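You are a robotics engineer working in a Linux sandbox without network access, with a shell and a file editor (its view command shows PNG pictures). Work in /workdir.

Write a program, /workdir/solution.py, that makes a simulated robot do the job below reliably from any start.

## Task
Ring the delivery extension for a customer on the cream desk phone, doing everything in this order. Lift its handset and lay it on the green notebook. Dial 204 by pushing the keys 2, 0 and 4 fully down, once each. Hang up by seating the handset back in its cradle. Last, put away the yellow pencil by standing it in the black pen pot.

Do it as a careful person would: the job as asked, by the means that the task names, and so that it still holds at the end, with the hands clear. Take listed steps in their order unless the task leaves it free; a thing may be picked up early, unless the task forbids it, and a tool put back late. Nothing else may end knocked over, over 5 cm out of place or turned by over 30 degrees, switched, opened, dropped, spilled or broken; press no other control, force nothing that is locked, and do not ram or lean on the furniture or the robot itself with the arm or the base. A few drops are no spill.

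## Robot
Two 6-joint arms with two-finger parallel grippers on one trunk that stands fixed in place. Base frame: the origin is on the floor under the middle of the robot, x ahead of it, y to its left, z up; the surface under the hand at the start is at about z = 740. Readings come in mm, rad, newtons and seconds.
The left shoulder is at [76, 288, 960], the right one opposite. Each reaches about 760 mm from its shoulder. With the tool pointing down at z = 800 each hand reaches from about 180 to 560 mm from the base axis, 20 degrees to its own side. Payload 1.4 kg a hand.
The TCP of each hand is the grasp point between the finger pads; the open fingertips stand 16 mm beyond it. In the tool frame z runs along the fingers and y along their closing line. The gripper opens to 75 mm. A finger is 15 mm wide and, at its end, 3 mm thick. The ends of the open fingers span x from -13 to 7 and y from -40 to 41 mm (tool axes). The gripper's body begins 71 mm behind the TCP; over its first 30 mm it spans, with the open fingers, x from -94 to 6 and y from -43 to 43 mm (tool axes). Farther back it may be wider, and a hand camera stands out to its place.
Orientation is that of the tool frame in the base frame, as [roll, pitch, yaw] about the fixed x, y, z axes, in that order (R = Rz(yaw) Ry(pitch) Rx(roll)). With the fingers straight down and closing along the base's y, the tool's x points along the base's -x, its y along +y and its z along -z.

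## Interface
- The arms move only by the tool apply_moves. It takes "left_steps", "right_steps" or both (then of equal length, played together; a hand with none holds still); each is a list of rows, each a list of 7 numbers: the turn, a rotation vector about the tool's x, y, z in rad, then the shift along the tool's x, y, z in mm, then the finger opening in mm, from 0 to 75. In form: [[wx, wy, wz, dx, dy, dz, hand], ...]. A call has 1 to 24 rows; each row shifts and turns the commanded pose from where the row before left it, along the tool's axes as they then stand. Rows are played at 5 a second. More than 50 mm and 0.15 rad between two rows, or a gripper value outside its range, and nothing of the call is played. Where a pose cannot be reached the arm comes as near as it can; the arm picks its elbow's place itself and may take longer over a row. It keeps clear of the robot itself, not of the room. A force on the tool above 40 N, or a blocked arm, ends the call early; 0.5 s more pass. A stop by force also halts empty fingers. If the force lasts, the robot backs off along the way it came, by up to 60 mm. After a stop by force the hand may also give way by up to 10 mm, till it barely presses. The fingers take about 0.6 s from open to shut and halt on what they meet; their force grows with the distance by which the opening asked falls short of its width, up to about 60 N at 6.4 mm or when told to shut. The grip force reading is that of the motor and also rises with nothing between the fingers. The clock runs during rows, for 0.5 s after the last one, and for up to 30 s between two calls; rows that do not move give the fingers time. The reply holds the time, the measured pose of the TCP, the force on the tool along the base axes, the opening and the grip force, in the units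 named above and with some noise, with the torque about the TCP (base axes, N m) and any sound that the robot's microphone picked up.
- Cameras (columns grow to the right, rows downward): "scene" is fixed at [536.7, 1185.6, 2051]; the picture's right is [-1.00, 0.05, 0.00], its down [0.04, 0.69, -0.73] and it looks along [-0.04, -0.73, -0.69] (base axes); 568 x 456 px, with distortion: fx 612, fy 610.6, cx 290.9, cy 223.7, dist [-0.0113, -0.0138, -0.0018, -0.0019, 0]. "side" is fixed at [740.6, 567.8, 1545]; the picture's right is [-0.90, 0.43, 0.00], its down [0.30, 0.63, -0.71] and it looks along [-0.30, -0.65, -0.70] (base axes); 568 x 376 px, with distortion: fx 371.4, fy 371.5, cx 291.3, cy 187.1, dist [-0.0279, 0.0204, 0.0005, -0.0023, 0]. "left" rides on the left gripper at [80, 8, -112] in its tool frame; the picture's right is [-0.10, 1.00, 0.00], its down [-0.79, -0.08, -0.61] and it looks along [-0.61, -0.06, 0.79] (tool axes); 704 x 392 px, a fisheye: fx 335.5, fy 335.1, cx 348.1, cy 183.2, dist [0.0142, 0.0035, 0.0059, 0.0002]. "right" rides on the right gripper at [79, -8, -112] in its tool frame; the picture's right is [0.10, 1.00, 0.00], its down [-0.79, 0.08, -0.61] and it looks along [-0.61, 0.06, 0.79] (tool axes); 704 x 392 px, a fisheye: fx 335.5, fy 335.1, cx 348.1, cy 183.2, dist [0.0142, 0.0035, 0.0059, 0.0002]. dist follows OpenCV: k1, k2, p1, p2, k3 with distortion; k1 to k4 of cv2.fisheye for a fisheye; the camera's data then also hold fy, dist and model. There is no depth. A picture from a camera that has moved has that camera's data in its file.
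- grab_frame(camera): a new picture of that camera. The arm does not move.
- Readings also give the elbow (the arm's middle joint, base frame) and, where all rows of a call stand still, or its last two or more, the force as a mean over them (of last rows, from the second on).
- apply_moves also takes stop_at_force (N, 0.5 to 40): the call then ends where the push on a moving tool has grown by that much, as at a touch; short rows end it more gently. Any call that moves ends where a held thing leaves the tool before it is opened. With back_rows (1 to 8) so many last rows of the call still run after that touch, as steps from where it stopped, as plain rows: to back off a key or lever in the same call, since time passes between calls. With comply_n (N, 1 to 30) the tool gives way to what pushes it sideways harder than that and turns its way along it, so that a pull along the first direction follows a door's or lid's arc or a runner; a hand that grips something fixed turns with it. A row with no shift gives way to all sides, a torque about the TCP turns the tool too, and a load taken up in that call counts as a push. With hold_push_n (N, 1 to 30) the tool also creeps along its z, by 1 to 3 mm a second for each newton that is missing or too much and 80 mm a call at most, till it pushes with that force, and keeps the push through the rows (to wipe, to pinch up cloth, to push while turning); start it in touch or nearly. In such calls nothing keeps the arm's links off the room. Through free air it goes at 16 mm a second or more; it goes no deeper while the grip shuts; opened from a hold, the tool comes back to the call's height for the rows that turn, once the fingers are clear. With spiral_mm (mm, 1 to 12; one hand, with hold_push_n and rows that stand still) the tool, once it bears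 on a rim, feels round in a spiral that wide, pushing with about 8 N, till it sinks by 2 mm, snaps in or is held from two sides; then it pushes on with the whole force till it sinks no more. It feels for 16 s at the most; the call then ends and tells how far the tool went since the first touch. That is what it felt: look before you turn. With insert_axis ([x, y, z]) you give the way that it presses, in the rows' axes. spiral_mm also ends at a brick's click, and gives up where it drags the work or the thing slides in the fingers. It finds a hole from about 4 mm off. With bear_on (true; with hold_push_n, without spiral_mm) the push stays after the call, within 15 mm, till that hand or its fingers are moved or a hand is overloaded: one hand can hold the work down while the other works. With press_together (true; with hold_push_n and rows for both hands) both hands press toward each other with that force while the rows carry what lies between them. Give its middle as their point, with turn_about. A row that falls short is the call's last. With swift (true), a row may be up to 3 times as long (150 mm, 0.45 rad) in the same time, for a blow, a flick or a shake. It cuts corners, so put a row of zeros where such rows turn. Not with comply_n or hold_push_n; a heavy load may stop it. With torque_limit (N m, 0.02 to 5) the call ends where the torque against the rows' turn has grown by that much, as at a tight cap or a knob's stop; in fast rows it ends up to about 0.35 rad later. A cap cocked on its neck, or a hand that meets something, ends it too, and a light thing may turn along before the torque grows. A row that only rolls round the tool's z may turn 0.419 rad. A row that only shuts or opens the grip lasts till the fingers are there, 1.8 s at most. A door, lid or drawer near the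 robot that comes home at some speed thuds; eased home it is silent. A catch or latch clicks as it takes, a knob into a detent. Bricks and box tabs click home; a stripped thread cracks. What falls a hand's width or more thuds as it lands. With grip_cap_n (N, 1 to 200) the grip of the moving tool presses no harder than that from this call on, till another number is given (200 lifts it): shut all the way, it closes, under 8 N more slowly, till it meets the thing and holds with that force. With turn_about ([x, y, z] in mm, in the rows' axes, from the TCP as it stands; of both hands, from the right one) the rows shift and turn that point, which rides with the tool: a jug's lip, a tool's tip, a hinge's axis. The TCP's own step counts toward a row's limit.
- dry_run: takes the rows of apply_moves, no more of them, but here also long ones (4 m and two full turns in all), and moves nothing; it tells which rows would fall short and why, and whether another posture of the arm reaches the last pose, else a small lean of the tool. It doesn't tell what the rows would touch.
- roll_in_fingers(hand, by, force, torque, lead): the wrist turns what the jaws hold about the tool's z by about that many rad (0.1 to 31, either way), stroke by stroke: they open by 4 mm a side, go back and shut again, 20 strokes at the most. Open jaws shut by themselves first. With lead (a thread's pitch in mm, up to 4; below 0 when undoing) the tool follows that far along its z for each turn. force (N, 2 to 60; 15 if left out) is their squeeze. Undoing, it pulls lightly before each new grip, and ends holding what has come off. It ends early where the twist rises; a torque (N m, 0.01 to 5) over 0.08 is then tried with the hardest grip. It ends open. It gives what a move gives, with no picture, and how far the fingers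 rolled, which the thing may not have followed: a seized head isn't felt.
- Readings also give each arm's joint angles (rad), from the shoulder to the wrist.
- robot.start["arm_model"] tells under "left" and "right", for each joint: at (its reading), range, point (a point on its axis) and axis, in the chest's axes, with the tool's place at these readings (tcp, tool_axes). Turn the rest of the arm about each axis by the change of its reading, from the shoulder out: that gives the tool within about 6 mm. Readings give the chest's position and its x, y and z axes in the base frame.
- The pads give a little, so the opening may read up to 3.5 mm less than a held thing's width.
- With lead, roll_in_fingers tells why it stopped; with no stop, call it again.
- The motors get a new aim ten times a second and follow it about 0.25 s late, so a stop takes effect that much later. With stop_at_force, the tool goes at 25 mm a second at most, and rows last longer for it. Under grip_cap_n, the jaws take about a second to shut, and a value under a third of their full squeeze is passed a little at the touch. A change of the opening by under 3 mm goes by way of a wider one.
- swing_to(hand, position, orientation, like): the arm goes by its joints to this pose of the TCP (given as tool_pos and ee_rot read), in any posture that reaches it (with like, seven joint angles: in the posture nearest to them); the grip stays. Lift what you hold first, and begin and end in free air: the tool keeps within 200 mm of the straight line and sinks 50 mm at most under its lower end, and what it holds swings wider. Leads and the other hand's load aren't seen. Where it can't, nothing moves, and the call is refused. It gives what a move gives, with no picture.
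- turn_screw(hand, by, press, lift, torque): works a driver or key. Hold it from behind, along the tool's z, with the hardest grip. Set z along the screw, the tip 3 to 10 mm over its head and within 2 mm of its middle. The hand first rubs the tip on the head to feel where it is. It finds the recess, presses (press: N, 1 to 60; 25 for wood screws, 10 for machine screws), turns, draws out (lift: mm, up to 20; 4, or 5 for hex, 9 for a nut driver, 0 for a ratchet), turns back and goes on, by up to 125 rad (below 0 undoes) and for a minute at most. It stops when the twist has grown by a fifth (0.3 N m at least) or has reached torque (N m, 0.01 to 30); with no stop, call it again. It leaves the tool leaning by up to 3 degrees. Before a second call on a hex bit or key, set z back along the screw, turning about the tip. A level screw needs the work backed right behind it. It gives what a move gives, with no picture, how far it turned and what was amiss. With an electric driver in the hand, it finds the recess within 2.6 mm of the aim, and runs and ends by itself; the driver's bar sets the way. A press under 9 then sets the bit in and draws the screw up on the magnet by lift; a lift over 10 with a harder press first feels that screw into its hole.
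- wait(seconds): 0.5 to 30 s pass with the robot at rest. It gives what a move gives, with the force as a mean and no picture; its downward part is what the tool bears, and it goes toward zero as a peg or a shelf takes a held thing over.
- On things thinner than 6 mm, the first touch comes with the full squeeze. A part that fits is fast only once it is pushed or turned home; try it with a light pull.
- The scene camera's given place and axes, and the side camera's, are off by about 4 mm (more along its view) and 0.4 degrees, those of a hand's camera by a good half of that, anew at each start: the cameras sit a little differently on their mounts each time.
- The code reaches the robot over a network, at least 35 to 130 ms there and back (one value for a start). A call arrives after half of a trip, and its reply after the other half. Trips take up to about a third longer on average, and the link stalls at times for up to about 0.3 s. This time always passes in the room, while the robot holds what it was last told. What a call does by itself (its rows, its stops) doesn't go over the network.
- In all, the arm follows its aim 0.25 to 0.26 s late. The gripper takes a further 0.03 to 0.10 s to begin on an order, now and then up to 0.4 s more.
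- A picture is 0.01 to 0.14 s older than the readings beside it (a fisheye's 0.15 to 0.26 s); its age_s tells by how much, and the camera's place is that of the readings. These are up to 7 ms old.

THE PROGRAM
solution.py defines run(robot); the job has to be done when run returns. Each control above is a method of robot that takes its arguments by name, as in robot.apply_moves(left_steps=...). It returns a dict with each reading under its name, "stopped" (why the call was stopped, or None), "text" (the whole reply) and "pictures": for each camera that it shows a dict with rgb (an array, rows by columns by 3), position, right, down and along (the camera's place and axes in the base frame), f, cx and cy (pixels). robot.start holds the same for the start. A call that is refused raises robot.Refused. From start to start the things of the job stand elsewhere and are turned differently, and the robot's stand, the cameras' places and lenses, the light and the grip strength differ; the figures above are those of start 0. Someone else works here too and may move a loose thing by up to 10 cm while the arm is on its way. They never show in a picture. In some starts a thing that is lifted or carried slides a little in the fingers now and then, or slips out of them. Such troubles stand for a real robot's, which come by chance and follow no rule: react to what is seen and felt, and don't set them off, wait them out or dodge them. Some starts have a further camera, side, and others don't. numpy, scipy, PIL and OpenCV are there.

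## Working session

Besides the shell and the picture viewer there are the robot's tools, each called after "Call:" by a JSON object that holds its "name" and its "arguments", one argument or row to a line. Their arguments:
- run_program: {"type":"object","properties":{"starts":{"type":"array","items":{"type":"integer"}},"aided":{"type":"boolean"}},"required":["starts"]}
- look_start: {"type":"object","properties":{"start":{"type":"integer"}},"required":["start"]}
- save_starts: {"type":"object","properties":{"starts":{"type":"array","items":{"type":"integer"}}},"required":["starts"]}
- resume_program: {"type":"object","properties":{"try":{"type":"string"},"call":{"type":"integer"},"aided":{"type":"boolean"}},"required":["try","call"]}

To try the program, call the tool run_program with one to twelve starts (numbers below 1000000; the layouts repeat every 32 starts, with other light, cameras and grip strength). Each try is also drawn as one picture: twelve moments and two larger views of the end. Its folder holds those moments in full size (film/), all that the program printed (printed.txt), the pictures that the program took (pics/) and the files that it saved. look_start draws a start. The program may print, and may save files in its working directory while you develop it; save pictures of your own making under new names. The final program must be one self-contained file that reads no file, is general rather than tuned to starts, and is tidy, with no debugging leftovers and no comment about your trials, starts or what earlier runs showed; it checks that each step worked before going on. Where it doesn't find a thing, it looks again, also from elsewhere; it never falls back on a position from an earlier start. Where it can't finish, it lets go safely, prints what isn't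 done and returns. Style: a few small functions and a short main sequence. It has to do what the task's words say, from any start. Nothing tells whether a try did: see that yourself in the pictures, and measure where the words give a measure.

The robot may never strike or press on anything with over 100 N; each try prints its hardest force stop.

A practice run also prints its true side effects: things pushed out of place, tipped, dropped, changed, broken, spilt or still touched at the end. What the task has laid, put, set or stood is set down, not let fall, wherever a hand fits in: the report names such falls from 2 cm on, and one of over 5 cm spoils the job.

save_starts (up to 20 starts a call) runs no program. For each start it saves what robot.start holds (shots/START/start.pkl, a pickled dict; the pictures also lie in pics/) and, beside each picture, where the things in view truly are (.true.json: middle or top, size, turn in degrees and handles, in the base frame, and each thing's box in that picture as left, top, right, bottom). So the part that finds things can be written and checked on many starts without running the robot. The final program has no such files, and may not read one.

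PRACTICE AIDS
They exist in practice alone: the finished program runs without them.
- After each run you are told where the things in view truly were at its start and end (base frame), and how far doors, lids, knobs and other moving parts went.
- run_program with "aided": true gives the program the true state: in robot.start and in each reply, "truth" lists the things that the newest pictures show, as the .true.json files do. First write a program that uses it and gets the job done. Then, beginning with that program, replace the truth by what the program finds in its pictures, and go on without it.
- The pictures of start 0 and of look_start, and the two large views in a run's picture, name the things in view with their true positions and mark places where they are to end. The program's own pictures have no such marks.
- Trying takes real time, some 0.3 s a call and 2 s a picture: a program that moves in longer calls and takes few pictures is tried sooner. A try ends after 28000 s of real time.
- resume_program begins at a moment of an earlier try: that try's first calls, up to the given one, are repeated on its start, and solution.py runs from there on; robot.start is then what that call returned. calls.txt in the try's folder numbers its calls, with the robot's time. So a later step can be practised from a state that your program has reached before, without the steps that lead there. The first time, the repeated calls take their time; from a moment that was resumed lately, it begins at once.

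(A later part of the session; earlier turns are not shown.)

Call:
{"name": "run_program", "arguments": {
  "starts": [132,122,123,124,125,126],
  "aided": true
}}

```text
start 132: the program ran to its end; ended at 497 s after 475 calls; force stops 0; side effects: none; picture: runs/019_start132/film.png
truly, at the start (base frame, mm): coaching phone handset middle [731.0, -11.0, 856.0], turned -90.0 degrees; notebook middle [376.0, 58.0, 746.0], turned -109.0 degrees; coaching phone two key middle [726.0, -114.0, 823.0], slid to 0.0 (shut 0.0, open 2.0); coaching phone zero key middle [691.0, -114.0, 780.0], slid to 0.0 (shut 0.0, open 2.0); coaching phone four key middle [715.0, -93.0, 809.0], slid to 0.0 (shut 0.0, open 2.0); coaching phone cradle top [746.0, -11.0, 844.0], turned -90.0 degrees; pencil middle [400.0, -191.0, 743.0], turned 180.0 degrees; pen pot middle [480.0, -290.0, 787.0], turned -154.0 degrees; ballpoint middle [481.0, -265.0, 805.0], turned -64.0 degrees; ballpoint middle [500.0, -305.0, 805.0], turned -64.0 degrees
truly, at the end (base frame, mm): coaching phone handset middle [731.0, -8.0, 856.0], turned -90.0 degrees; notebook middle [376.0, 58.0, 746.0], turned -109.0 degrees; coaching phone two key middle [726.0, -114.0, 823.0], slid to 0.0 (shut 0.0, open 2.0); coaching phone zero key middle [691.0, -114.0, 780.0], slid to 0.0 (shut 0.0, open 2.0); coaching phone four key middle [715.0, -93.0, 809.0], slid to 0.0 (shut 0.0, open 2.0); coaching phone cradle top [746.0, -11.0, 844.0], turned -90.0 degrees; pencil middle [394.0, -191.0, 743.0], turned 1.0 degrees; pen pot middle [480.0, -290.0, 787.0], turned -154.0 degrees; ballpoint middle [481.0, -265.0, 805.0], turned -64.0 degrees; ballpoint middle [500.0, -305.0, 805.0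], turned -64.0 degrees
truly, parts that move: coaching phone two key slides from 0 (shut) to 2 (open) mm: 0 at the start, 0 to 1.5 on the way, 0 at the end; coaching phone zero key slides from 0 (shut) to 2 (open) mm: 0 at the start, 0 to 1.5 on the way, 0 at the end; coaching phone four key slides from 0 (shut) to 2 (open) mm: 0 at the start, 0 to 1.5 on the way, 0 at the end; coaching phone speaker key slides from 0 (shut) to 2 (open) mm: 0 at the start, 0 to 0 on the way, 0 at the end; coaching phone hash key slides from 0 (shut) to 2 (open) mm: 0 at the start, 0 to 0 on the way, 0 at the end; coaching phone star key slides from 0 (shut) to 2 (open) mm: 0 at the start, 0 to 0 on the way, 0 at the end; coaching phone nine key slides from 0 (shut) to 2 (open) mm: 0 at the start, 0 to 0 on the way, 0 at the end; coaching phone eight key slides from 0 (shut) to 2 (open) mm: 0 at the start, 0 to 0 on the way, 0 at the end

start 122: the program ran to its end; ended at 448 s after 405 calls; force stops 0; side effects: none; picture: runs/019_start122/film.png
truly, at the start (base frame, mm): coaching phone handset middle [731.0, 39.0, 856.0], turned -90.0 degrees; notebook middle [476.0, 204.0, 746.0], turned -33.0 degrees; coaching phone two key middle [726.0, -64.0, 823.0], slid to 0.0 (shut 0.0, open 2.0); coaching phone zero key middle [691.0, -64.0, 780.0], slid to 0.0 (shut 0.0, open 2.0); coaching phone four key middle [715.0, -43.0, 809.0], slid to 0.0 (shut 0.0, open 2.0); coaching phone cradle top [746.0, 39.0, 844.0], turned -90.0 degrees; pencil middle [400.0, -141.0, 743.0], turned 180.0 degrees; pen pot middle [491.0, -153.0, 787.0], turned -152.0 degrees; ballpoint middle [492.0, -128.0, 805.0], turned -62.0 degrees; ballpoint middle [512.0, -167.0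, 805.0], turned -62.0 degrees
truly, at the end (base frame, mm): coaching phone handset middle [731.0, 42.0, 856.0], turned -90.0 degrees; notebook middle [476.0, 204.0, 746.0], turned -33.0 degrees; coaching phone two key middle [726.0, -64.0, 823.0], slid to 0.0 (shut 0.0, open 2.0); coaching phone zero key middle [691.0, -64.0, 780.0], slid to 0.0 (shut 0.0, open 2.0); coaching phone four key middle [715.0, -43.0, 809.0], slid to 0.0 (shut 0.0, open 2.0); coaching phone cradle top [746.0, 39.0, 844.0], turned -90.0 degrees; pencil middle [512.0, -147.0, 818.0], turned 115.0 degrees; pen pot middle [493.0, -152.0, 787.0], turned -152.0 degrees; ballpoint middle [514.0, -166.0, 805.0], turned -62.0 degrees; ballpoint middle [493.0, -127.0, 805.0], turned -62.0 degrees
truly, parts that move: coaching phone two key slides from 0 (shut) to 2 (open) mm: 0 at the start, 0 to 1.5 on the way, 0 at the end; coaching phone zero key slides from 0 (shut) to 2 (open) mm: 0 at the start, 0 to 1.5 on the way, 0 at the end; coaching phone four key slides from 0 (shut) to 2 (open) mm: 0 at the start, 0 to 1.5 on the way, 0 at the end; coaching phone redial key slides from 0 (shut) to 2 (open) mm: 0 at the start, 0 to 0 on the way, 0 at the end; coaching phone star key slides from 0 (shut) to 2 (open) mm: 0 at the start, 0 to 0 on the way, 0 at the end; coaching phone mail key slides from 0 (shut) to 2 (open) mm: 0 at the start, 0 to 0 on the way, 0 at the end; coaching phone seven key slides from 0 (shut) to 2 (open) mm: 0 at the start, 0 to 0 on the way, 0 at the end; coaching phone speaker key slides from 0 (shut) to 2 (open) mm: 0 at the start, 0 to 0 on the way, 0 at the end

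start 123: the program ran to its end; ended at 425 s after 374 calls; force stops 0; side effects: none; picture: runs/019_start123/film.png
truly, at the start (base frame, mm): coaching phone handset middle [681.0, 39.0, 856.0], turned -90.0 degrees; notebook middle [415.0, 185.0, 746.0], turned 169.0 degrees; coaching phone two key middle [676.0, -64.0, 823.0], slid to 0.0 (shut 0.0, open 2.0); coaching phone zero key middle [641.0, -64.0, 780.0], slid to 0.0 (shut 0.0, open 2.0); coaching phone four key middle [665.0, -43.0, 809.0], slid to 0.0 (shut 0.0, open 2.0); coaching phone cradle top [696.0, 39.0, 844.0], turned -90.0 degrees; pencil middle [350.0, -141.0, 743.0], turned 180.0 degrees; pen pot middle [432.0, -211.0, 787.0], turned -72.0 degrees; ballpoint middle [407.0, -206.0, 805.0], turned 18.0 degrees; ballpoint middle [449.0, -193.0, 805.0], turned 18.0 degrees; mug middle [590.0, -220.0, 787.0], turned 20.0 degrees
truly, at the end (base frame, mm): coaching phone handset middle [681.0, 39.0, 856.0], turned -90.0 degrees; notebook middle [415.0, 185.0, 746.0], turned 169.0 degrees; coaching phone two key middle [676.0, -64.0, 823.0], slid to 0.0 (shut 0.0, open 2.0); coaching phone zero key middle [641.0, -64.0, 780.0], slid to 0.0 (shut 0.0, open 2.0); coaching phone four key middle [665.0, -43.0, 809.0], slid to 0.0 (shut 0.0, open 2.0); coaching phone cradle top [696.0, 39.0, 844.0], turned -90.0 degrees; pencil middle [451.0, -207.0, 818.0], turned 109.0 degrees; pen pot middle [433.0, -211.0, 787.0], turned -72.0 degrees; ballpoint middle [406.0, -211.0, 803.0], turned 18.0 degrees; ballpoint middle [451.0, -192.0, 805.0], turned 20.0 degrees; sponge middle [560.0, -360.0, 756.0]; mug middle [590.0, -220.0, 787.0], turned 20.0 degrees
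truly, parts that move: coaching phone two key slides from 0 (shut) to 2 (open) mm: 0 at the start, 0 to 1.5 on the way, 0 at the end; coaching phone zero key slides from 0 (shut) to 2 (open) mm: 0 at the start, 0 to 1.5 on the way, 0 at the end; coaching phone four key slides from 0 (shut) to 2 (open) mm: 0 at the start, 0 to 1.5 on the way, 0 at the end; coaching phone redial key slides from 0 (shut) to 2 (open) mm: 0 at the start, 0 to 0 on the way, 0 at the end; coaching phone mail key slides from 0 (shut) to 2 (open) mm: 0 at the start, 0 to 0 on the way, 0 at the end; coaching phone star key slides from 0 (shut) to 2 (open) mm: 0 at the start, 0 to 0 on the way, 0 at the end; coaching phone seven key slides from 0 (shut) to 2 (open) mm: 0 at the start, 0 to 0 on the way, 0 at the end; coaching phone one key slides from 0 (shut) to 2 (open) mm: 0 at the start, 0 to 0 on the way, 0 at the end

start 124: the program ran to its end; ended at 539 s after 511 calls; force stops 0; side effects: none; picture: runs/019_start124/film.png
truly, at the start (base frame, mm): coaching phone handset middle [681.0, 89.0, 856.0], turned -90.0 degrees; notebook middle [414.0, 166.0, 746.0], turned -64.0 degrees; coaching phone two key middle [676.0, -14.0, 823.0], slid to 0.0 (shut 0.0, open 2.0); coaching phone zero key middle [641.0, -14.0, 780.0], slid to 0.0 (shut 0.0, open 2.0); coaching phone four key middle [665.0, 7.0, 809.0], slid to 0.0 (shut 0.0, open 2.0); coaching phone cradle top [696.0, 89.0, 844.0], turned -90.0 degrees; pencil middle [350.0, -91.0, 743.0], turned -180.0 degrees; pen pot middle [421.0, -197.0, 787.0], turned 12.0 degrees; ballpoint middle [413.0, -221.0, 805.0], turned 102.0 degrees; ballpoint middle [404.0, -178.0, 805.0], turned 102.0 degrees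; sponge middle [560.0, -310.0, 756.0]; mug middle [590.0, -170.0, 787.0], turned 20.0 degrees; ticket card middle [570.0, -480.0, 740.0], turned -87.0 degrees; ink pad middle [714.0, -320.0, 748.0], turned -90.0 degrees; coaching phone speaker key middle [641.0, -69.0, 780.0], slid to 0.0 (shut 0.0, open 2.0); coaching phone mute key middle [658.0, -69.0, 801.0], slid to 0.0 (shut 0.0, open 2.0)
truly, at the end (base frame, mm): coaching phone handset middle [681.0, 91.0, 856.0], turned -90.0 degrees; notebook middle [414.0, 166.0, 746.0], turned -64.0 degrees; coaching phone two key middle [676.0, -14.0, 823.0], slid to 0.0 (shut 0.0, open 2.0); coaching phone zero key middle [641.0, -14.0, 780.0], slid to 0.0 (shut 0.0, open 2.0); coaching phone four key middle [665.0, 7.0, 809.0], slid to 0.0 (shut 0.0, open 2.0); coaching phone cradle top [696.0, 89.0, 844.0], turned -90.0 degrees; pencil middle [356.0, -91.0, 743.0], turned -179.0 degrees; pen pot middle [421.0, -197.0, 787.0], turned 12.0 degrees; ballpoint middle [413.0, -221.0, 805.0], turned 102.0 degrees; ballpoint middle [404.0, -178.0, 805.0], turned 102.0 degrees; sponge middle [560.0, -310.0, 756.0]; mug middle [590.0, -170.0, 787.0], turned 20.0 degrees
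truly, parts that move: coaching phone two key slides from 0 (shut) to 2 (open) mm: 0 at the start, 0 to 1.5 on the way, 0 at the end; coaching phone zero key slides from 0 (shut) to 2 (open) mm: 0 at the start, 0 to 1.5 on the way, 0 at the end; coaching phone four key slides from 0 (shut) to 2 (open) mm: 0 at the start, 0 to 1.5 on the way, 0 at the end; coaching phone speaker key slides from 0 (shut) to 2 (open) mm: 0 at the start, 0 to 0 on the way, 0 at the end; coaching phone mute key slides from 0 (shut) to 2 (open) mm: 0 at the start, 0 to 0 on the way, 0 at the end; coaching phone redial key slides from 0 (shut) to 2 (open) mm: 0 at the start, 0 to 0 on the way, 0 at the end; coaching phone star key slides from 0 (shut) to 2 (open) mm: 0 at the start, 0 to 0 on the way, 0 at the end; coaching phone seven key slides from 0 (shut) to 2 (open) mm: 0 at the start, 0 to 0 on the way, 0 at the end

start 125: the program ran to its end; ended at 512 s after 464 calls; force stops 0; side effects: none; picture: runs/019_start125/film.png
truly, at the start (base frame, mm): coaching phone handset middle [731.0, 89.0, 856.0], turned -90.0 degrees; notebook middle [458.0, 202.0, 746.0], turned -137.0 degrees; coaching phone two key middle [726.0, -14.0, 823.0], slid to 0.0 (shut 0.0, open 2.0); coaching phone zero key middle [691.0, -14.0, 780.0], slid to 0.0 (shut 0.0, open 2.0); coaching phone four key middle [715.0, 7.0, 809.0], slid to 0.0 (shut 0.0, open 2.0); coaching phone cradle top [746.0, 89.0, 844.0], turned -90.0 degrees; pencil middle [400.0, -91.0, 743.0], turned 180.0 degrees; pen pot middle [516.0, -204.0, 787.0], turned -98.0 degrees; ballpoint middle [496.0, -189.0, 805.0], turned -8.0 degrees; ballpoint middle [539.0, -195.0, 805.0], turned -8.0 degrees
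truly, at the end (base frame, mm): coaching phone handset middle [731.0, 92.0, 856.0], turned -90.0 degrees; notebook middle [458.0, 202.0, 746.0], turned -137.0 degrees; coaching phone two key middle [726.0, -14.0, 823.0], slid to 0.0 (shut 0.0, open 2.0); coaching phone zero key middle [691.0, -14.0, 780.0], slid to 0.0 (shut 0.0, open 2.0); coaching phone four key middle [715.0, 7.0, 809.0], slid to 0.0 (shut 0.0, open 2.0); coaching phone cradle top [746.0, 89.0, 844.0], turned -90.0 degrees; pencil middle [400.0, -91.0, 743.0], turned -179.0 degrees; pen pot middle [516.0, -204.0, 787.0], turned -98.0 degrees; ballpoint middle [496.0, -189.0, 805.0], turned -8.0 degrees; ballpoint middle [539.0, -195.0, 805.0], turned -8.0 degrees
truly, parts that move: coaching phone two key slides from 0 (shut) to 2 (open) mm: 0 at the start, 0 to 1.5 on the way, 0 at the end; coaching phone zero key slides from 0 (shut) to 2 (open) mm: 0 at the start, 0 to 1.5 on the way, 0 at the end; coaching phone four key slides from 0 (shut) to 2 (open) mm: 0 at the start, 0 to 1.5 on the way, 0 at the end; coaching phone redial key slides from 0 (shut) to 2 (open) mm: 0 at the start, 0 to 0 on the way, 0 at the end; coaching phone star key slides from 0 (shut) to 2 (open) mm: 0 at the start, 0 to 0 on the way, 0 at the end; coaching phone seven key slides from 0 (shut) to 2 (open) mm: 0 at the start, 0 to 0 on the way, 0 at the end; coaching phone mail key slides from 0 (shut) to 2 (open) mm: 0 at the start, 0 to 0 on the way, 0 at the end; coaching phone eight key slides from 0 (shut) to 2 (open) mm: 0 at the start, 0 to 0 on the way, 0 at the end

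start 126: the program ran to its end; ended at 470 s after 440 calls; force stops 0; side effects: none; picture: runs/019_start126/film.png
truly, at the start (base frame, mm): coaching phone handset middle [731.0, -11.0, 856.0], turned -90.0 degrees; notebook middle [433.0, 161.0, 746.0], turned -87.0 degrees; coaching phone two key middle [726.0, -114.0, 823.0], slid to 0.0 (shut 0.0, open 2.0); coaching phone zero key middle [691.0, -114.0, 780.0], slid to 0.0 (shut 0.0, open 2.0); coaching phone four key middle [715.0, -93.0, 809.0], slid to 0.0 (shut 0.0, open 2.0); coaching phone cradle top [746.0, -11.0, 844.0], turned -90.0 degrees; pencil middle [400.0, -191.0, 743.0], turned 180.0 degrees; pen pot middle [481.0, -269.0, 787.0], turned 84.0 degrees; ballpoint middle [458.0, -279.0, 805.0], turned 174.0 degrees; ballpoint middle [502.0, -284.0, 805.0], turned 174.0 degrees
truly, at the end (base frame, mm): coaching phone handset middle [731.0, -10.0, 856.0], turned -90.0 degrees; notebook middle [433.0, 161.0, 746.0], turned -87.0 degrees; coaching phone two key middle [726.0, -114.0, 823.0], slid to 0.0 (shut 0.0, open 2.0); coaching phone zero key middle [691.0, -114.0, 780.0], slid to 0.0 (shut 0.0, open 2.0); coaching phone four key middle [715.0, -93.0, 809.0], slid to 0.0 (shut 0.0, open 2.0); coaching phone cradle top [746.0, -11.0, 844.0], turned -90.0 degrees; pencil middle [399.0, -193.0, 743.0], turned -179.0 degrees; pen pot middle [481.0, -269.0, 787.0], turned 84.0 degrees; ballpoint middle [458.0, -279.0, 805.0], turned 174.0 degrees; ballpoint middle [502.0, -284.0, 805.0], turned 174.0 degrees
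truly, parts that move: coaching phone two key slides from 0 (shut) to 2 (open) mm: 0 at the start, 0 to 1.5 on the way, 0 at the end; coaching phone zero key slides from 0 (shut) to 2 (open) mm: 0 at the start, 0 to 1.5 on the way, 0 at the end; coaching phone four key slides from 0 (shut) to 2 (open) mm: 0 at the start, 0 to 1.5 on the way, 0 at the end; coaching phone speaker key slides from 0 (shut) to 2 (open) mm: 0 at the start, 0 to 0 on the way, 0 at the end; coaching phone hash key slides from 0 (shut) to 2 (open) mm: 0 at the start, 0 to 0 on the way, 0 at the end; coaching phone star key slides from 0 (shut) to 2 (open) mm: 0 at the start, 0 to 0 on the way, 0 at the end; coaching phone nine key slides from 0 (shut) to 2 (open) mm: 0 at the start, 0 to 0 on the way, 0 at the end; coaching phone eight key slides from 0 (shut) to 2 (open) mm: 0 at the start, 0 to 0 on the way, 0 at the end
```

```bash
cd /workdir; ls runs | tail -12; cat dev/sm.sh; cat dev/ex8.py; for s in 132 124; do echo == $s; dev/sm.sh 019_start$s; done
```

```text
018_start132
018_start136
018_start151
018_start155
018_start158
018_start183
019_start122
019_start123
019_start124
019_start125
019_start126
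019_start132
#!/bin/sh
# sm.sh run  -> condensed log
sed -E 's/^(-?[0-9]+\.[0-9] )+//' /workdir/runs/$1/debug.txt | grep -v "track\| offs \|overview\|chose\|search phone\|heard: click\|align" | cut -c1-${2:-170}

# experiment: stale poses, a tipped hold and a pencil slip, to exercise the recovery
_pn, _td, _tp, _pp = put_on_notebook, take_from_desk, take_pencil, put_in_pot
def _code(arm): return int(arm.robot.start['pictures']['scene']['f']*1000)
def _once(name):
    first=name not in STATE; STATE[name]=1; return first
def _jog(arm,k,d=90):
    a=(_code(arm)*k)%360; return shift(apply(turn('z',a),[d,0,0]))
def put_on_notebook(job):
    if _code(job.arm)%2 and _once('nb'):
        J=_jog(job.arm,7); 
        if resting_pose(job.arm,J@job.notebook,job.grasp) is not None and (J@job.notebook)[0,3]<480:
            job.notebook=J@job.notebook; DEBUG('FAULT notebook',J[:2,3])
    _pn(job)
def take_from_desk(job):
    if job.place=='notebook' and _code(job.arm)%2==0 and _once('hs'):
        J=_jog(job.arm,11,60); job.handset=J@job.handset; DEBUG('FAULT handset',J[:2,3])
    elif job.place=='notebook' and _once('tip'):
        tip=[6,-6,12][_code(job.arm)%3]; DEBUG('FAULT tip',tip)
        pv=shift(job.grasp[:3,3]); true=job.held_by
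        job.held_by=pv@turn('y',tip)@inv(pv)@true
        try: _td(job)
        finally: job.held_by=true
        return
    _td(job)
def take_pencil(arm,pencil,grasp):
    if _code(arm)%2==0 and _once('pe'):
        J=shift(-30,60,0); pencil=J@pencil; DEBUG('FAULT pencil',J[:2,3])
    _tp(arm,pencil,grasp)
def put_in_pot(arm,pot,pinch):
    if _code(arm)%2 and _once('slip'):
        arm.move(shift(0,-20*(_code(arm)%5),20*(_code(arm)%7))@arm.pose()); DEBUG('FAULT slip',arm.pose()[:3,3])
        arm.grip(14); arm.grip(0); raise Lost
    if _once('pot'):
        J=_jog(arm,13); pot=J@pot; DEBUG('FAULT pot',J[:2,3])
    _pp(arm,pot,pinch)
== 132
[0] ===== get_ready
[28] inspect green notebook 0.95 ([360.0, 47.0], 155) ([376.0, 58.0, 746.0], -109.0, 0)
[39] ===== lay_handset
[44] inspect green notebook 0.95 ([364.0, 49.0], 160) ([376.0, 58.0, 746.0], -109.0, 0)
[56] at grasp [ 0.2 -0.3  0.9]
[62] take 41.5
[64] held handset 41.5 [743.4 -12.  842.9] -1 50 err [-2.3 -0.9  1.6 -0.2 -0.4 -0.7]
[68] held handset 41.5 [740.2  -8.2 892.3] -2 48 err [-0.8 -0.5  1.2  0.6 -0.3 -1. ]
[73] held handset 41.5 [364.1  49.1 797.9] -12 0 err [-2.5 -1.5  0.4  0.2  0.9 -1. ]
[89] touch [ 0.2 -1.1  0. ]
[92] held handset 41.5 [363.4  46.4 753.5] -12 0 err [-4.  -2.3  0.  -0.2  0.4 -1.4]
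[93] let go at [363.8  46.3 753.7]
[99] under green notebook 0.57 ([368.0, 57.0], 160) ([376.0, 58.0, 746.0], -109.0, 0)
[99] on notebook? handset 0.79 [363.1  47.1 752.9] -12 0 err [-4.7 -1.6  0.4 -0.5 -0.1 -1.2]
[99] place notebook
[99] ===== ring
[118] text height 36.77
[131]  push 4 5.33 [-0.8  3.5 -2. ]
[137] text height 26.29
[142] text height 26.08
[153]  push 4 3.71 [ 1.   1.6 -1. ]
[160] text height 21.8
[165] text height 21.78
[176]  push 4 3.95 [-0.8  1.3 -0.7]
[185] text height 13.6
[188] ===== hang_up
[192] under green notebook 0.59 ([366.0, 55.0], 160) ([376.0, 58.0, 746.0], -109.0, 0)
[192] on notebook? handset 0.77 [361.4  45.8 752.9] -12 0 err [-6.2 -3.2  0.4 -0.4 -0.2 -1.2]
[192] place notebook
[192] FAULT handset [-30.  52.]
[197] near handset 0.42 [334.5 101.5 768.5] -16 -9 err [-38.8  45.6  15.7   0.7   9.2  -5.3]
[201] near handset 0.1 [335.1 101.1 766.6] -18 -7 err [-39.   46.   13.8  -0.6   7.4  -6.5]
[202] let go at [298.1 107.1 812.4]
[208] under green notebook 0.59 ([366.0, 57.0], 162) ([376.0, 58.0, 746.0], -109.0, 0)
[208] on notebook? handset -0.48 [298.4 109.3 753. ] -13 1 err [-80.3  47.2   0.5  -0.6  -0.6  -2.3]
[217] search handset 0.81 [361.8  46.8 752.2] 168 -1 err [ -6.2  -1.6  -0.3  -1.1   2.3 179.2]
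[220] under green notebook 0.57 ([368.0, 57.0], 160) ([376.0, 58.0, 746.0], -109.0, 0)
[220] on notebook? handset 0.69 [354.9  49.2 752.9] -13 0 err [-13.   -1.3   0.4  -0.2   0.   -1.7]
[220] place notebook
[220] display 1.0
[220] FAULT tip 6
[227] near handset 0.71 [361.7  46.1 754.9] -12 1 err [-6.3 -3.1  2.4  0.1 -1.1 -1.2]
[233] near handset 0.64 [362.   47.2 752.5] -12 -1 err [-5.5 -2.1  0.   0.4  0.5 -1.5]
[239] take 41.5
[241] held handset 41.5 [361.9  47.3 753.8] -12 0 err [-6.1 -1.   0.3  0.2 -0.  -0.8]
[252] hold 0.75 tip -7.0 sunk 1.99
[260] held handset 41.5 [735.8  -7.5 870. ] 0 50 err [-2.7 -1.4  2.  -0.1 -2.   0.1]
[268] touch [12.1  1.4 12.6] yaw 3
[275] hold 0.78 tip -0.0 sunk 0.0
[283] held handset 41.5 [734.4 -12.3 870.1] -1 50 err [-2.7 -1.3  2.4  0.4 -1.7  0.1]
[297] touch [8.9 3.1 1.6] yaw 1.59
[305] slide [-2.1  0.9  5.3]
[308] held handset 41.5 [739.1  -9.2 846.3] 0 51 err [-2.6 -1.5  2.  -0.6 -1.5  1.5]
[309] let go at [740.2  -9.4 852.2]
[315] seated? True 0.78 1.63 rough 0.87 [np.float64(0.78), np.float64(0.15)]
[315] seat handset 0.78 [744.  -11.4 842.2] 0 50 err [-2.2 -3.5  0.7  0.2  0.1  0.1]
[316] display -0.06
[316] text height 13.0
[316] ===== stow_pencil
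[322] inspect pen pot 0.69 ([480.0, -295.0], 20) ([480.0, -290.0, 787.0], -154.0, 0)
[327] inspect yellow pencil 0.87 ([401.0, -199.0], 90) ([400.0, -191.0, 743.0], 180.0, 90)
[327] pinch [-0.4  0.  -0.9] clear 53.87
[327] FAULT pencil [-30.  60.]
[333] near yellow pencil 0.57 ([397.0, -199.0], 88) ([400.0, -191.0, 743.0], 180.0, 90)
[339] in pot? 0.81 0.0
[339] stowed pencil ([400.0, -191.0, 743.0], 180.0, 90)
[344] inspect pen pot 0.78 ([480.0, -295.0], 25) ([480.0, -290.0, 787.0], -154.0, 0)
[349] inspect yellow pencil 0.88 ([399.0, -199.0], 90) ([400.0, -191.0, 743.0], 180.0, 90)
[349] pinch [-0.4  0.  -0.9] clear 55.61
[354] near yellow pencil 0.78 ([399.0, -197.0], 90) ([400.0, -191.0, 743.0], 180.0, 90)
[359] near yellow pencil 0.7 ([399.0, -195.0], 90) ([400.0, -191.0, 743.0], 180.0, 90)
[370] touch [ 0.2 -0.4  3.1]
[372] take 6.0
[373] FAULT pot [-45.  -77.9]
[375] held 6.0 est [ 399.9 -192.6  779.4] 90 -0 pencil ([401.0, -190.0, 775.0], -179.0, 90)
[379] over pen pot 0.77 ([481.0, -295.0], 25) ([480.0, -290.0, 787.0], -154.0, 0)
[381] held 6.0 est [ 435.2 -379.7  975.6] 90 1 pencil ([436.0, -374.0, 972.0], -179.0, 91)
[386] inspect pen pot 0.46 ([484.0, -297.0], 18) ([480.0, -290.0, 787.0], -154.0, 0)
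[389] inspect pen pot 0.46 ([484.0, -299.0], 12) ([480.0, -290.0, 787.0], -154.0, 0)
[392] inspect pen pot 0.45 ([482.0, -301.0], 12) ([480.0, -290.0, 787.0], -154.0, 0)
[396] inspect pen pot 0.45 ([483.0, -297.0], 22) ([480.0, -290.0, 787.0], -154.0, 0)
[399] inspect pen pot 0.45 ([483.0, -297.0], 22) ([480.0, -290.0, 787.0], -154.0, 0)
[402] inspect pen pot 0.45 ([483.0, -297.0], 12) ([480.0, -290.0, 787.0], -154.0, 0)
[408] inspect pen pot 0.45 ([482.0, -298.0], 22) ([480.0, -290.0, 787.0], -154.0, 0)
[411] inspect pen pot 0.45 ([482.0, -296.0], 22) ([480.0, -290.0, 787.0], -154.0, 0)
[414] inspect pen pot 0.44 ([482.0, -296.0], 22) ([480.0, -290.0, 787.0], -154.0, 0)
[420] inspect pen pot 0.44 ([205.0, -126.0], 2) ([480.0, -290.0, 787.0], -154.0, 0)
[423] inspect pen pot 0.36 ([287.0, 80.0], 85) ([480.0, -290.0, 787.0], -154.0, 0)
[426] inspect pen pot 0.48 ([219.0, -72.0], 15) ([480.0, -290.0, 787.0], -154.0, 0)
[432] inspect pen pot 0.49 ([123.0, -461.0], 32) ([480.0, -290.0, 787.0], -154.0, 0)
[435] inspect pen pot 0.55 ([333.0, -301.0], 0) ([480.0, -290.0, 787.0], -154.0, 0)
[436]   ! 455.1 None ["right hand out of reach, approached as far as the arm can: row 3 (row 3: the arm would meet the robot's body; short by 16.0 mm and 0.105 rad)"]
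[438] inspect pen pot 0.49 ([431.0, -301.0], 15) ([480.0, -290.0, 787.0], -154.0, 0)
[439]   ! 457.6 None ["right hand out of reach, approached as far as the arm can: row 2 (row 2: the arm would meet the robot's body; short by 33.0 mm and 0.105 rad)"]
[442]   ! 460.1 None ["right hand out of reach, approached as far as the arm can: row 2 (row 2: the arm would meet the robot's body; short by 27.0 mm and 0.122 rad)"]
[444] inspect pen pot 0.5 ([432.0, -301.0], 15) ([480.0, -290.0, 787.0], -154.0, 0)
[445]   ! 462.6 None ["right hand out of reach, approached as far as the arm can: row 2 (row 2: the arm would meet the robot's body; short by 26.0 mm and 0.122 rad)"]
[447] inspect pen pot 0.49 ([430.0, -301.0], 18) ([480.0, -290.0, 787.0], -154.0, 0)
[448]   ! 465.1 None ["right hand out of reach, approached as far as the arm can: row 2 (row 2: the arm would meet the robot's body; short by 28.0 mm and 0.122 rad)"]
[450] inspect pen pot 0.49 ([430.0, -303.0], 12) ([480.0, -290.0, 787.0], -154.0, 0)
[451]   ! 467.6 None ["right hand out of reach, approached as far as the arm can: row 2 (row 2: the arm would meet the robot's body; short by 39.0 mm and 0.122 rad)"]
[454]   ! 470.1 None ["right hand out of reach, approached as far as the arm can: row 2 (row 2: the arm would meet the robot's body; short by 24.0 mm and 0.105 rad)"]
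[456] inspect pen pot 0.5 ([429.0, -301.0], 18) ([480.0, -290.0, 787.0], -154.0, 0)
[457]   ! 472.5 None ["right hand out of reach, approached as far as the arm can: row 2 (row 2: the arm would meet the robot's body; short by 25.0 mm and 0.122 rad)"]
[459] inspect pen pot 0.51 ([431.0, -299.0], 20) ([480.0, -290.0, 787.0], -154.0, 0)
[460]   ! 474.9 None ["right hand out of reach, approached as far as the arm can: row 2 (row 2: the arm would meet the robot's body; short by 24.0 mm and 0.122 rad)"]
[462] inspect pen pot 0.51 ([429.0, -299.0], 20) ([480.0, -290.0, 787.0], -154.0, 0)
Not done: stand the pencil in the pot (the pen pot was not found).
[464]   ! 478.2 None ["right hand out of reach, approached as far as the arm can: row 1 (row 1: the arm would meet the robot's body; short by 4.0 mm and 0.0 rad)"]
== 124
[0] ===== get_ready
[29] inspect green notebook 0.95 ([414.0, 164.0], 28) ([414.0, 166.0, 746.0], -64.0, 0)
[36] ===== lay_handset
[41] inspect green notebook 0.95 ([414.0, 162.0], 25) ([414.0, 166.0, 746.0], -64.0, 0)
[54] at grasp [ 0.2 -0.2 -0.1]
[58] take 41.6
[60] held handset 41.6 [697.9  88.5 842.5] 0 50 err [ 0.5 -1.6 -2.1  0.1 -0.3 -0.2]
[64] held handset 41.6 [689.9  93.4 889.8] -1 47 err [ 2.5  0.1 -2.6  0.7 -0.1 -0.9]
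[68] held handset 41.6 [412.1 161.9 798.1] 9 0 err [-1.1 -0.8 -3.4 -0.2  0.1 -0.8]
[85] touch [ 0.7 -1.1 -2.3]
[88] held handset 41.6 [413.5 160.8 751. ] 9 0 err [-0.9 -2.1 -2.5 -0.   0.1 -0.9]
[89] let go at [413.5 160.6 751.1]
[95] under green notebook 0.59 ([412.0, 162.0], 25) ([414.0, 166.0, 746.0], -64.0, 0)
[95] on notebook? handset 0.82 [412.1 161.6 752.9] 9 -1 err [-1.7 -0.9  0.4 -0.4  0.9 -0.9]
[95] place notebook
[95] ===== ring
[111] text height 36.42
[123]  push 4 3.92 [-1.1  0.7 -2.1]
[132] text height 25.97
[136] text height 25.46
[148]  push 5 4.34 [-0.3 -1.  -1.7]
[154] text height 21.41
[159] text height 21.59
[171]  push 4 4.42 [-2.2  2.1 -1.6]
[177] text height 13.3
[180] ===== hang_up
[184] under green notebook 0.58 ([412.0, 160.0], 25) ([414.0, 166.0, 746.0], -64.0, 0)
[184] on notebook? handset 0.79 [411.9 160.4 752.9] 9 0 err [-2.4 -2.1  0.4 -0.2  0.1 -0.8]
[184] place notebook
[184] FAULT handset [ 10.4 -59.1]
[190] near handset 0.47 [422.3 104.6 749. ] 10 1 err [ -2.4 -59.4  -3.5   0.9  -1.   -0. ]
[194] near handset 0.46 [424.3 103.9 756.8] 10 -1 err [  0.3 -60.1   4.3   0.4   1.    0.3]
[198] take 0.0
[200] let go at [422.  105.  751.7]
[206] under green notebook 0.62 ([412.0, 162.0], 25) ([414.0, 166.0, 746.0], -64.0, 0)
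[206] on notebook? handset 0.35 [424.  111.9 753. ] 8 0 err [  0.5 -61.8   0.5  -0.2   0.4  -0.7]
[215] search handset 0.9 [412.8 171.3 750.1] 9 0 err [-1.4 -1.4 -2.4 -0.  -0.  -0.3]
[218] under green notebook 0.59 ([412.0, 162.0], 25) ([414.0, 166.0, 746.0], -64.0, 0)
[218] on notebook? handset 0.79 [411.9 171.8 752.9] 9 0 err [-2.4 -0.7  0.4 -0.3 -0.3 -0.1]
[218] place notebook
[218] display 1.0
[218] FAULT tip 12
[222] near handset 0.88 [405.8 170.4 755.3] 9 4 err [-10.3  -1.6   2.7   0.6  -3.8  -0.4]
[225] near handset 0.83 [410.  171.8 753.2] 9 0 err [-4.4 -0.4  0.7 -0.3 -0.5 -0.4]
[231] take 41.6
[233] held handset 41.6 [415.  170.8 754.4] 9 0 err [ 0.7 -1.3  0.9 -0.  -0.2 -0.3]
[241] hold 0.72 tip -10.0 sunk 3.94
[249] held handset 41.6 [416.2 160.7 798.5] 9 0 err [ 0.1 -1.2 -2.  -0.2  1.8  0.2]
[265] touch [-1.1 -0.  -0.2]
[268] held handset 41.6 [412.6 160.6 753.8] 9 0 err [-0.5 -2.3 -1.6 -0.1  2.1 -0. ]
[269] let go at [412.8 160.6 753.8]
[275] under green notebook 0.58 ([410.0, 164.0], 25) ([414.0, 166.0, 746.0], -64.0, 0)
[275] on notebook? handset 0.81 [411.2 161.8 753. ] 9 0 err [-3.  -0.9  0.5  0.4 -0.2  0. ]
[275] place notebook
[275] display 1.0
[280] near handset 0.84 [408.3 160.4 755.3] 9 0 err [-6.3 -2.1  2.8  0.8 -0.4 -0.3]
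[283] near handset 0.87 [410.7 161.3 753. ] 9 0 err [-3.7 -1.2  0.5  0.1 -0.3 -0.1]
[286] take 41.6
[288] held handset 41.6 [413.2 160.3 752. ] 9 0 err [-1.  -1.3 -1.5 -0.5  0.1  0. ]
[299] hold 0.81 tip -0.0 sunk 1.0
[305] held handset 41.6 [690.1  91.6 869.8] 0 50 err [ 1.5 -0.3 -2.8 -0.2 -0.9 -0. ]
[319] touch [20.5 -0.2  0.1] yaw 3
[331] slide [-0.9  0.1  2.3]
[334] held handset 41.6 [697.9  90.9 844.4] 1 51 err [ 1.4 -0.9 -2.3 -0.4 -0.1  0.4]
[335] let go at [699.7  90.3 846.8]
[341] seated? True 0.77 0.51 rough 0.88 [np.float64(0.77), np.float64(0.42)]
[341] seat handset 0.77 [698.6  87.3 843.1] 0 50 err [ 1.5 -3.6 -2.3 -0.2  0.1 -0.2]
[342] display 0.03
[342] text height 11.42
[342] ===== stow_pencil
[348] inspect pen pot 0.77 ([421.0, -205.0], 12) ([421.0, -197.0, 787.0], 12.0, 0)
[353] inspect yellow pencil 0.85 ([351.0, -104.0], 88) ([350.0, -91.0, 743.0], -180.0, 90)
[353] pinch [-0.4  0.  -0.9] clear 52.73
[353] FAULT pencil [-30.  60.]
[362] near yellow pencil 0.56 ([349.0, -98.0], 88) ([350.0, -91.0, 743.0], -180.0, 90)
[368] in pot? 0.93 0.0
[368] stowed pencil ([350.0, -91.0, 743.0], -180.0, 90)
[373] inspect pen pot 0.94 ([421.0, -205.0], 10) ([421.0, -197.0, 787.0], 12.0, 0)
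[378] inspect yellow pencil 0.84 ([351.0, -104.0], 88) ([350.0, -91.0, 743.0], -180.0, 90)
[378] pinch [-0.4  0.  -0.9] clear 51.78
[387] near yellow pencil 0.78 ([349.0, -100.0], 88) ([350.0, -91.0, 743.0], -180.0, 90)
[390] near yellow pencil 0.72 ([347.0, -96.0], 90) ([350.0, -91.0, 743.0], -180.0, 90)
[399] touch [-0.6  0.6  7.2]
[401] take 6.1
[402] FAULT pot [-84.6 -30.8]
[404] held 6.1 est [347.9 -97.5 781.5] 90 -1 pencil ([352.0, -93.0, 774.0], -179.0, 90)
[408] over pen pot 0.91 ([428.0, -204.0], 10) ([421.0, -197.0, 787.0], 12.0, 0)
[410] held 6.1 est [ 338.1 -244.6  966.8] 94 6 pencil ([338.0, -236.0, 962.0], -176.0, 96)
[415] inspect pen pot 0.54 ([422.0, -205.0], 12) ([421.0, -197.0, 787.0], 12.0, 0)
[418] inspect pen pot 0.54 ([422.0, -203.0], 15) ([421.0, -197.0, 787.0], 12.0, 0)
[421] inspect pen pot 0.54 ([422.0, -203.0], 15) ([421.0, -197.0, 787.0], 12.0, 0)
[425] inspect pen pot 0.5 ([420.0, -202.0], 15) ([421.0, -197.0, 787.0], 12.0, 0)
[428] inspect pen pot 0.5 ([420.0, -204.0], 15) ([421.0, -197.0, 787.0], 12.0, 0)
[431] inspect pen pot 0.53 ([422.0, -206.0], 15) ([421.0, -197.0, 787.0], 12.0, 0)
[437] inspect pen pot 0.55 ([421.0, -205.0], 12) ([421.0, -197.0, 787.0], 12.0, 0)
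[440] inspect pen pot 0.53 ([421.0, -203.0], 15) ([421.0, -197.0, 787.0], 12.0, 0)
[443] inspect pen pot 0.53 ([421.0, -203.0], 15) ([421.0, -197.0, 787.0], 12.0, 0)
[449] inspect pen pot 0.44 ([173.0, 53.0], 0) ([421.0, -197.0, 787.0], 12.0, 0)
[452] inspect pen pot 0.61 ([-39.0, -53.0], 0) ([421.0, -197.0, 787.0], 12.0, 0)
[455] inspect pen pot 0.45 ([-7.0, -167.0], 30) ([421.0, -197.0, 787.0], 12.0, 0)
[461] inspect pen pot 0.55 ([421.0, -205.0], 12) ([421.0, -197.0, 787.0], 12.0, 0)
[464] inspect pen pot 0.53 ([421.0, -203.0], 15) ([421.0, -197.0, 787.0], 12.0, 0)
[467] inspect pen pot 0.54 ([421.0, -203.0], 15) ([421.0, -197.0, 787.0], 12.0, 0)
[473] inspect pen pot 0.53 ([422.0, -203.0], 15) ([421.0, -197.0, 787.0], 12.0, 0)
[476] inspect pen pot 0.53 ([422.0, -205.0], 15) ([421.0, -197.0, 787.0], 12.0, 0)
[479] inspect pen pot 0.53 ([422.0, -205.0], 15) ([421.0, -197.0, 787.0], 12.0, 0)
[485] inspect pen pot 0.4 ([175.0, 51.0], 0) ([421.0, -197.0, 787.0], 12.0, 0)
[488] inspect pen pot 0.6 ([-37.0, -49.0], 0) ([421.0, -197.0, 787.0], 12.0, 0)
[491] inspect pen pot 0.45 ([-13.0, -165.0], 28) ([421.0, -197.0, 787.0], 12.0, 0)
Not done: stand the pencil in the pot (the pen pot was not found).
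```

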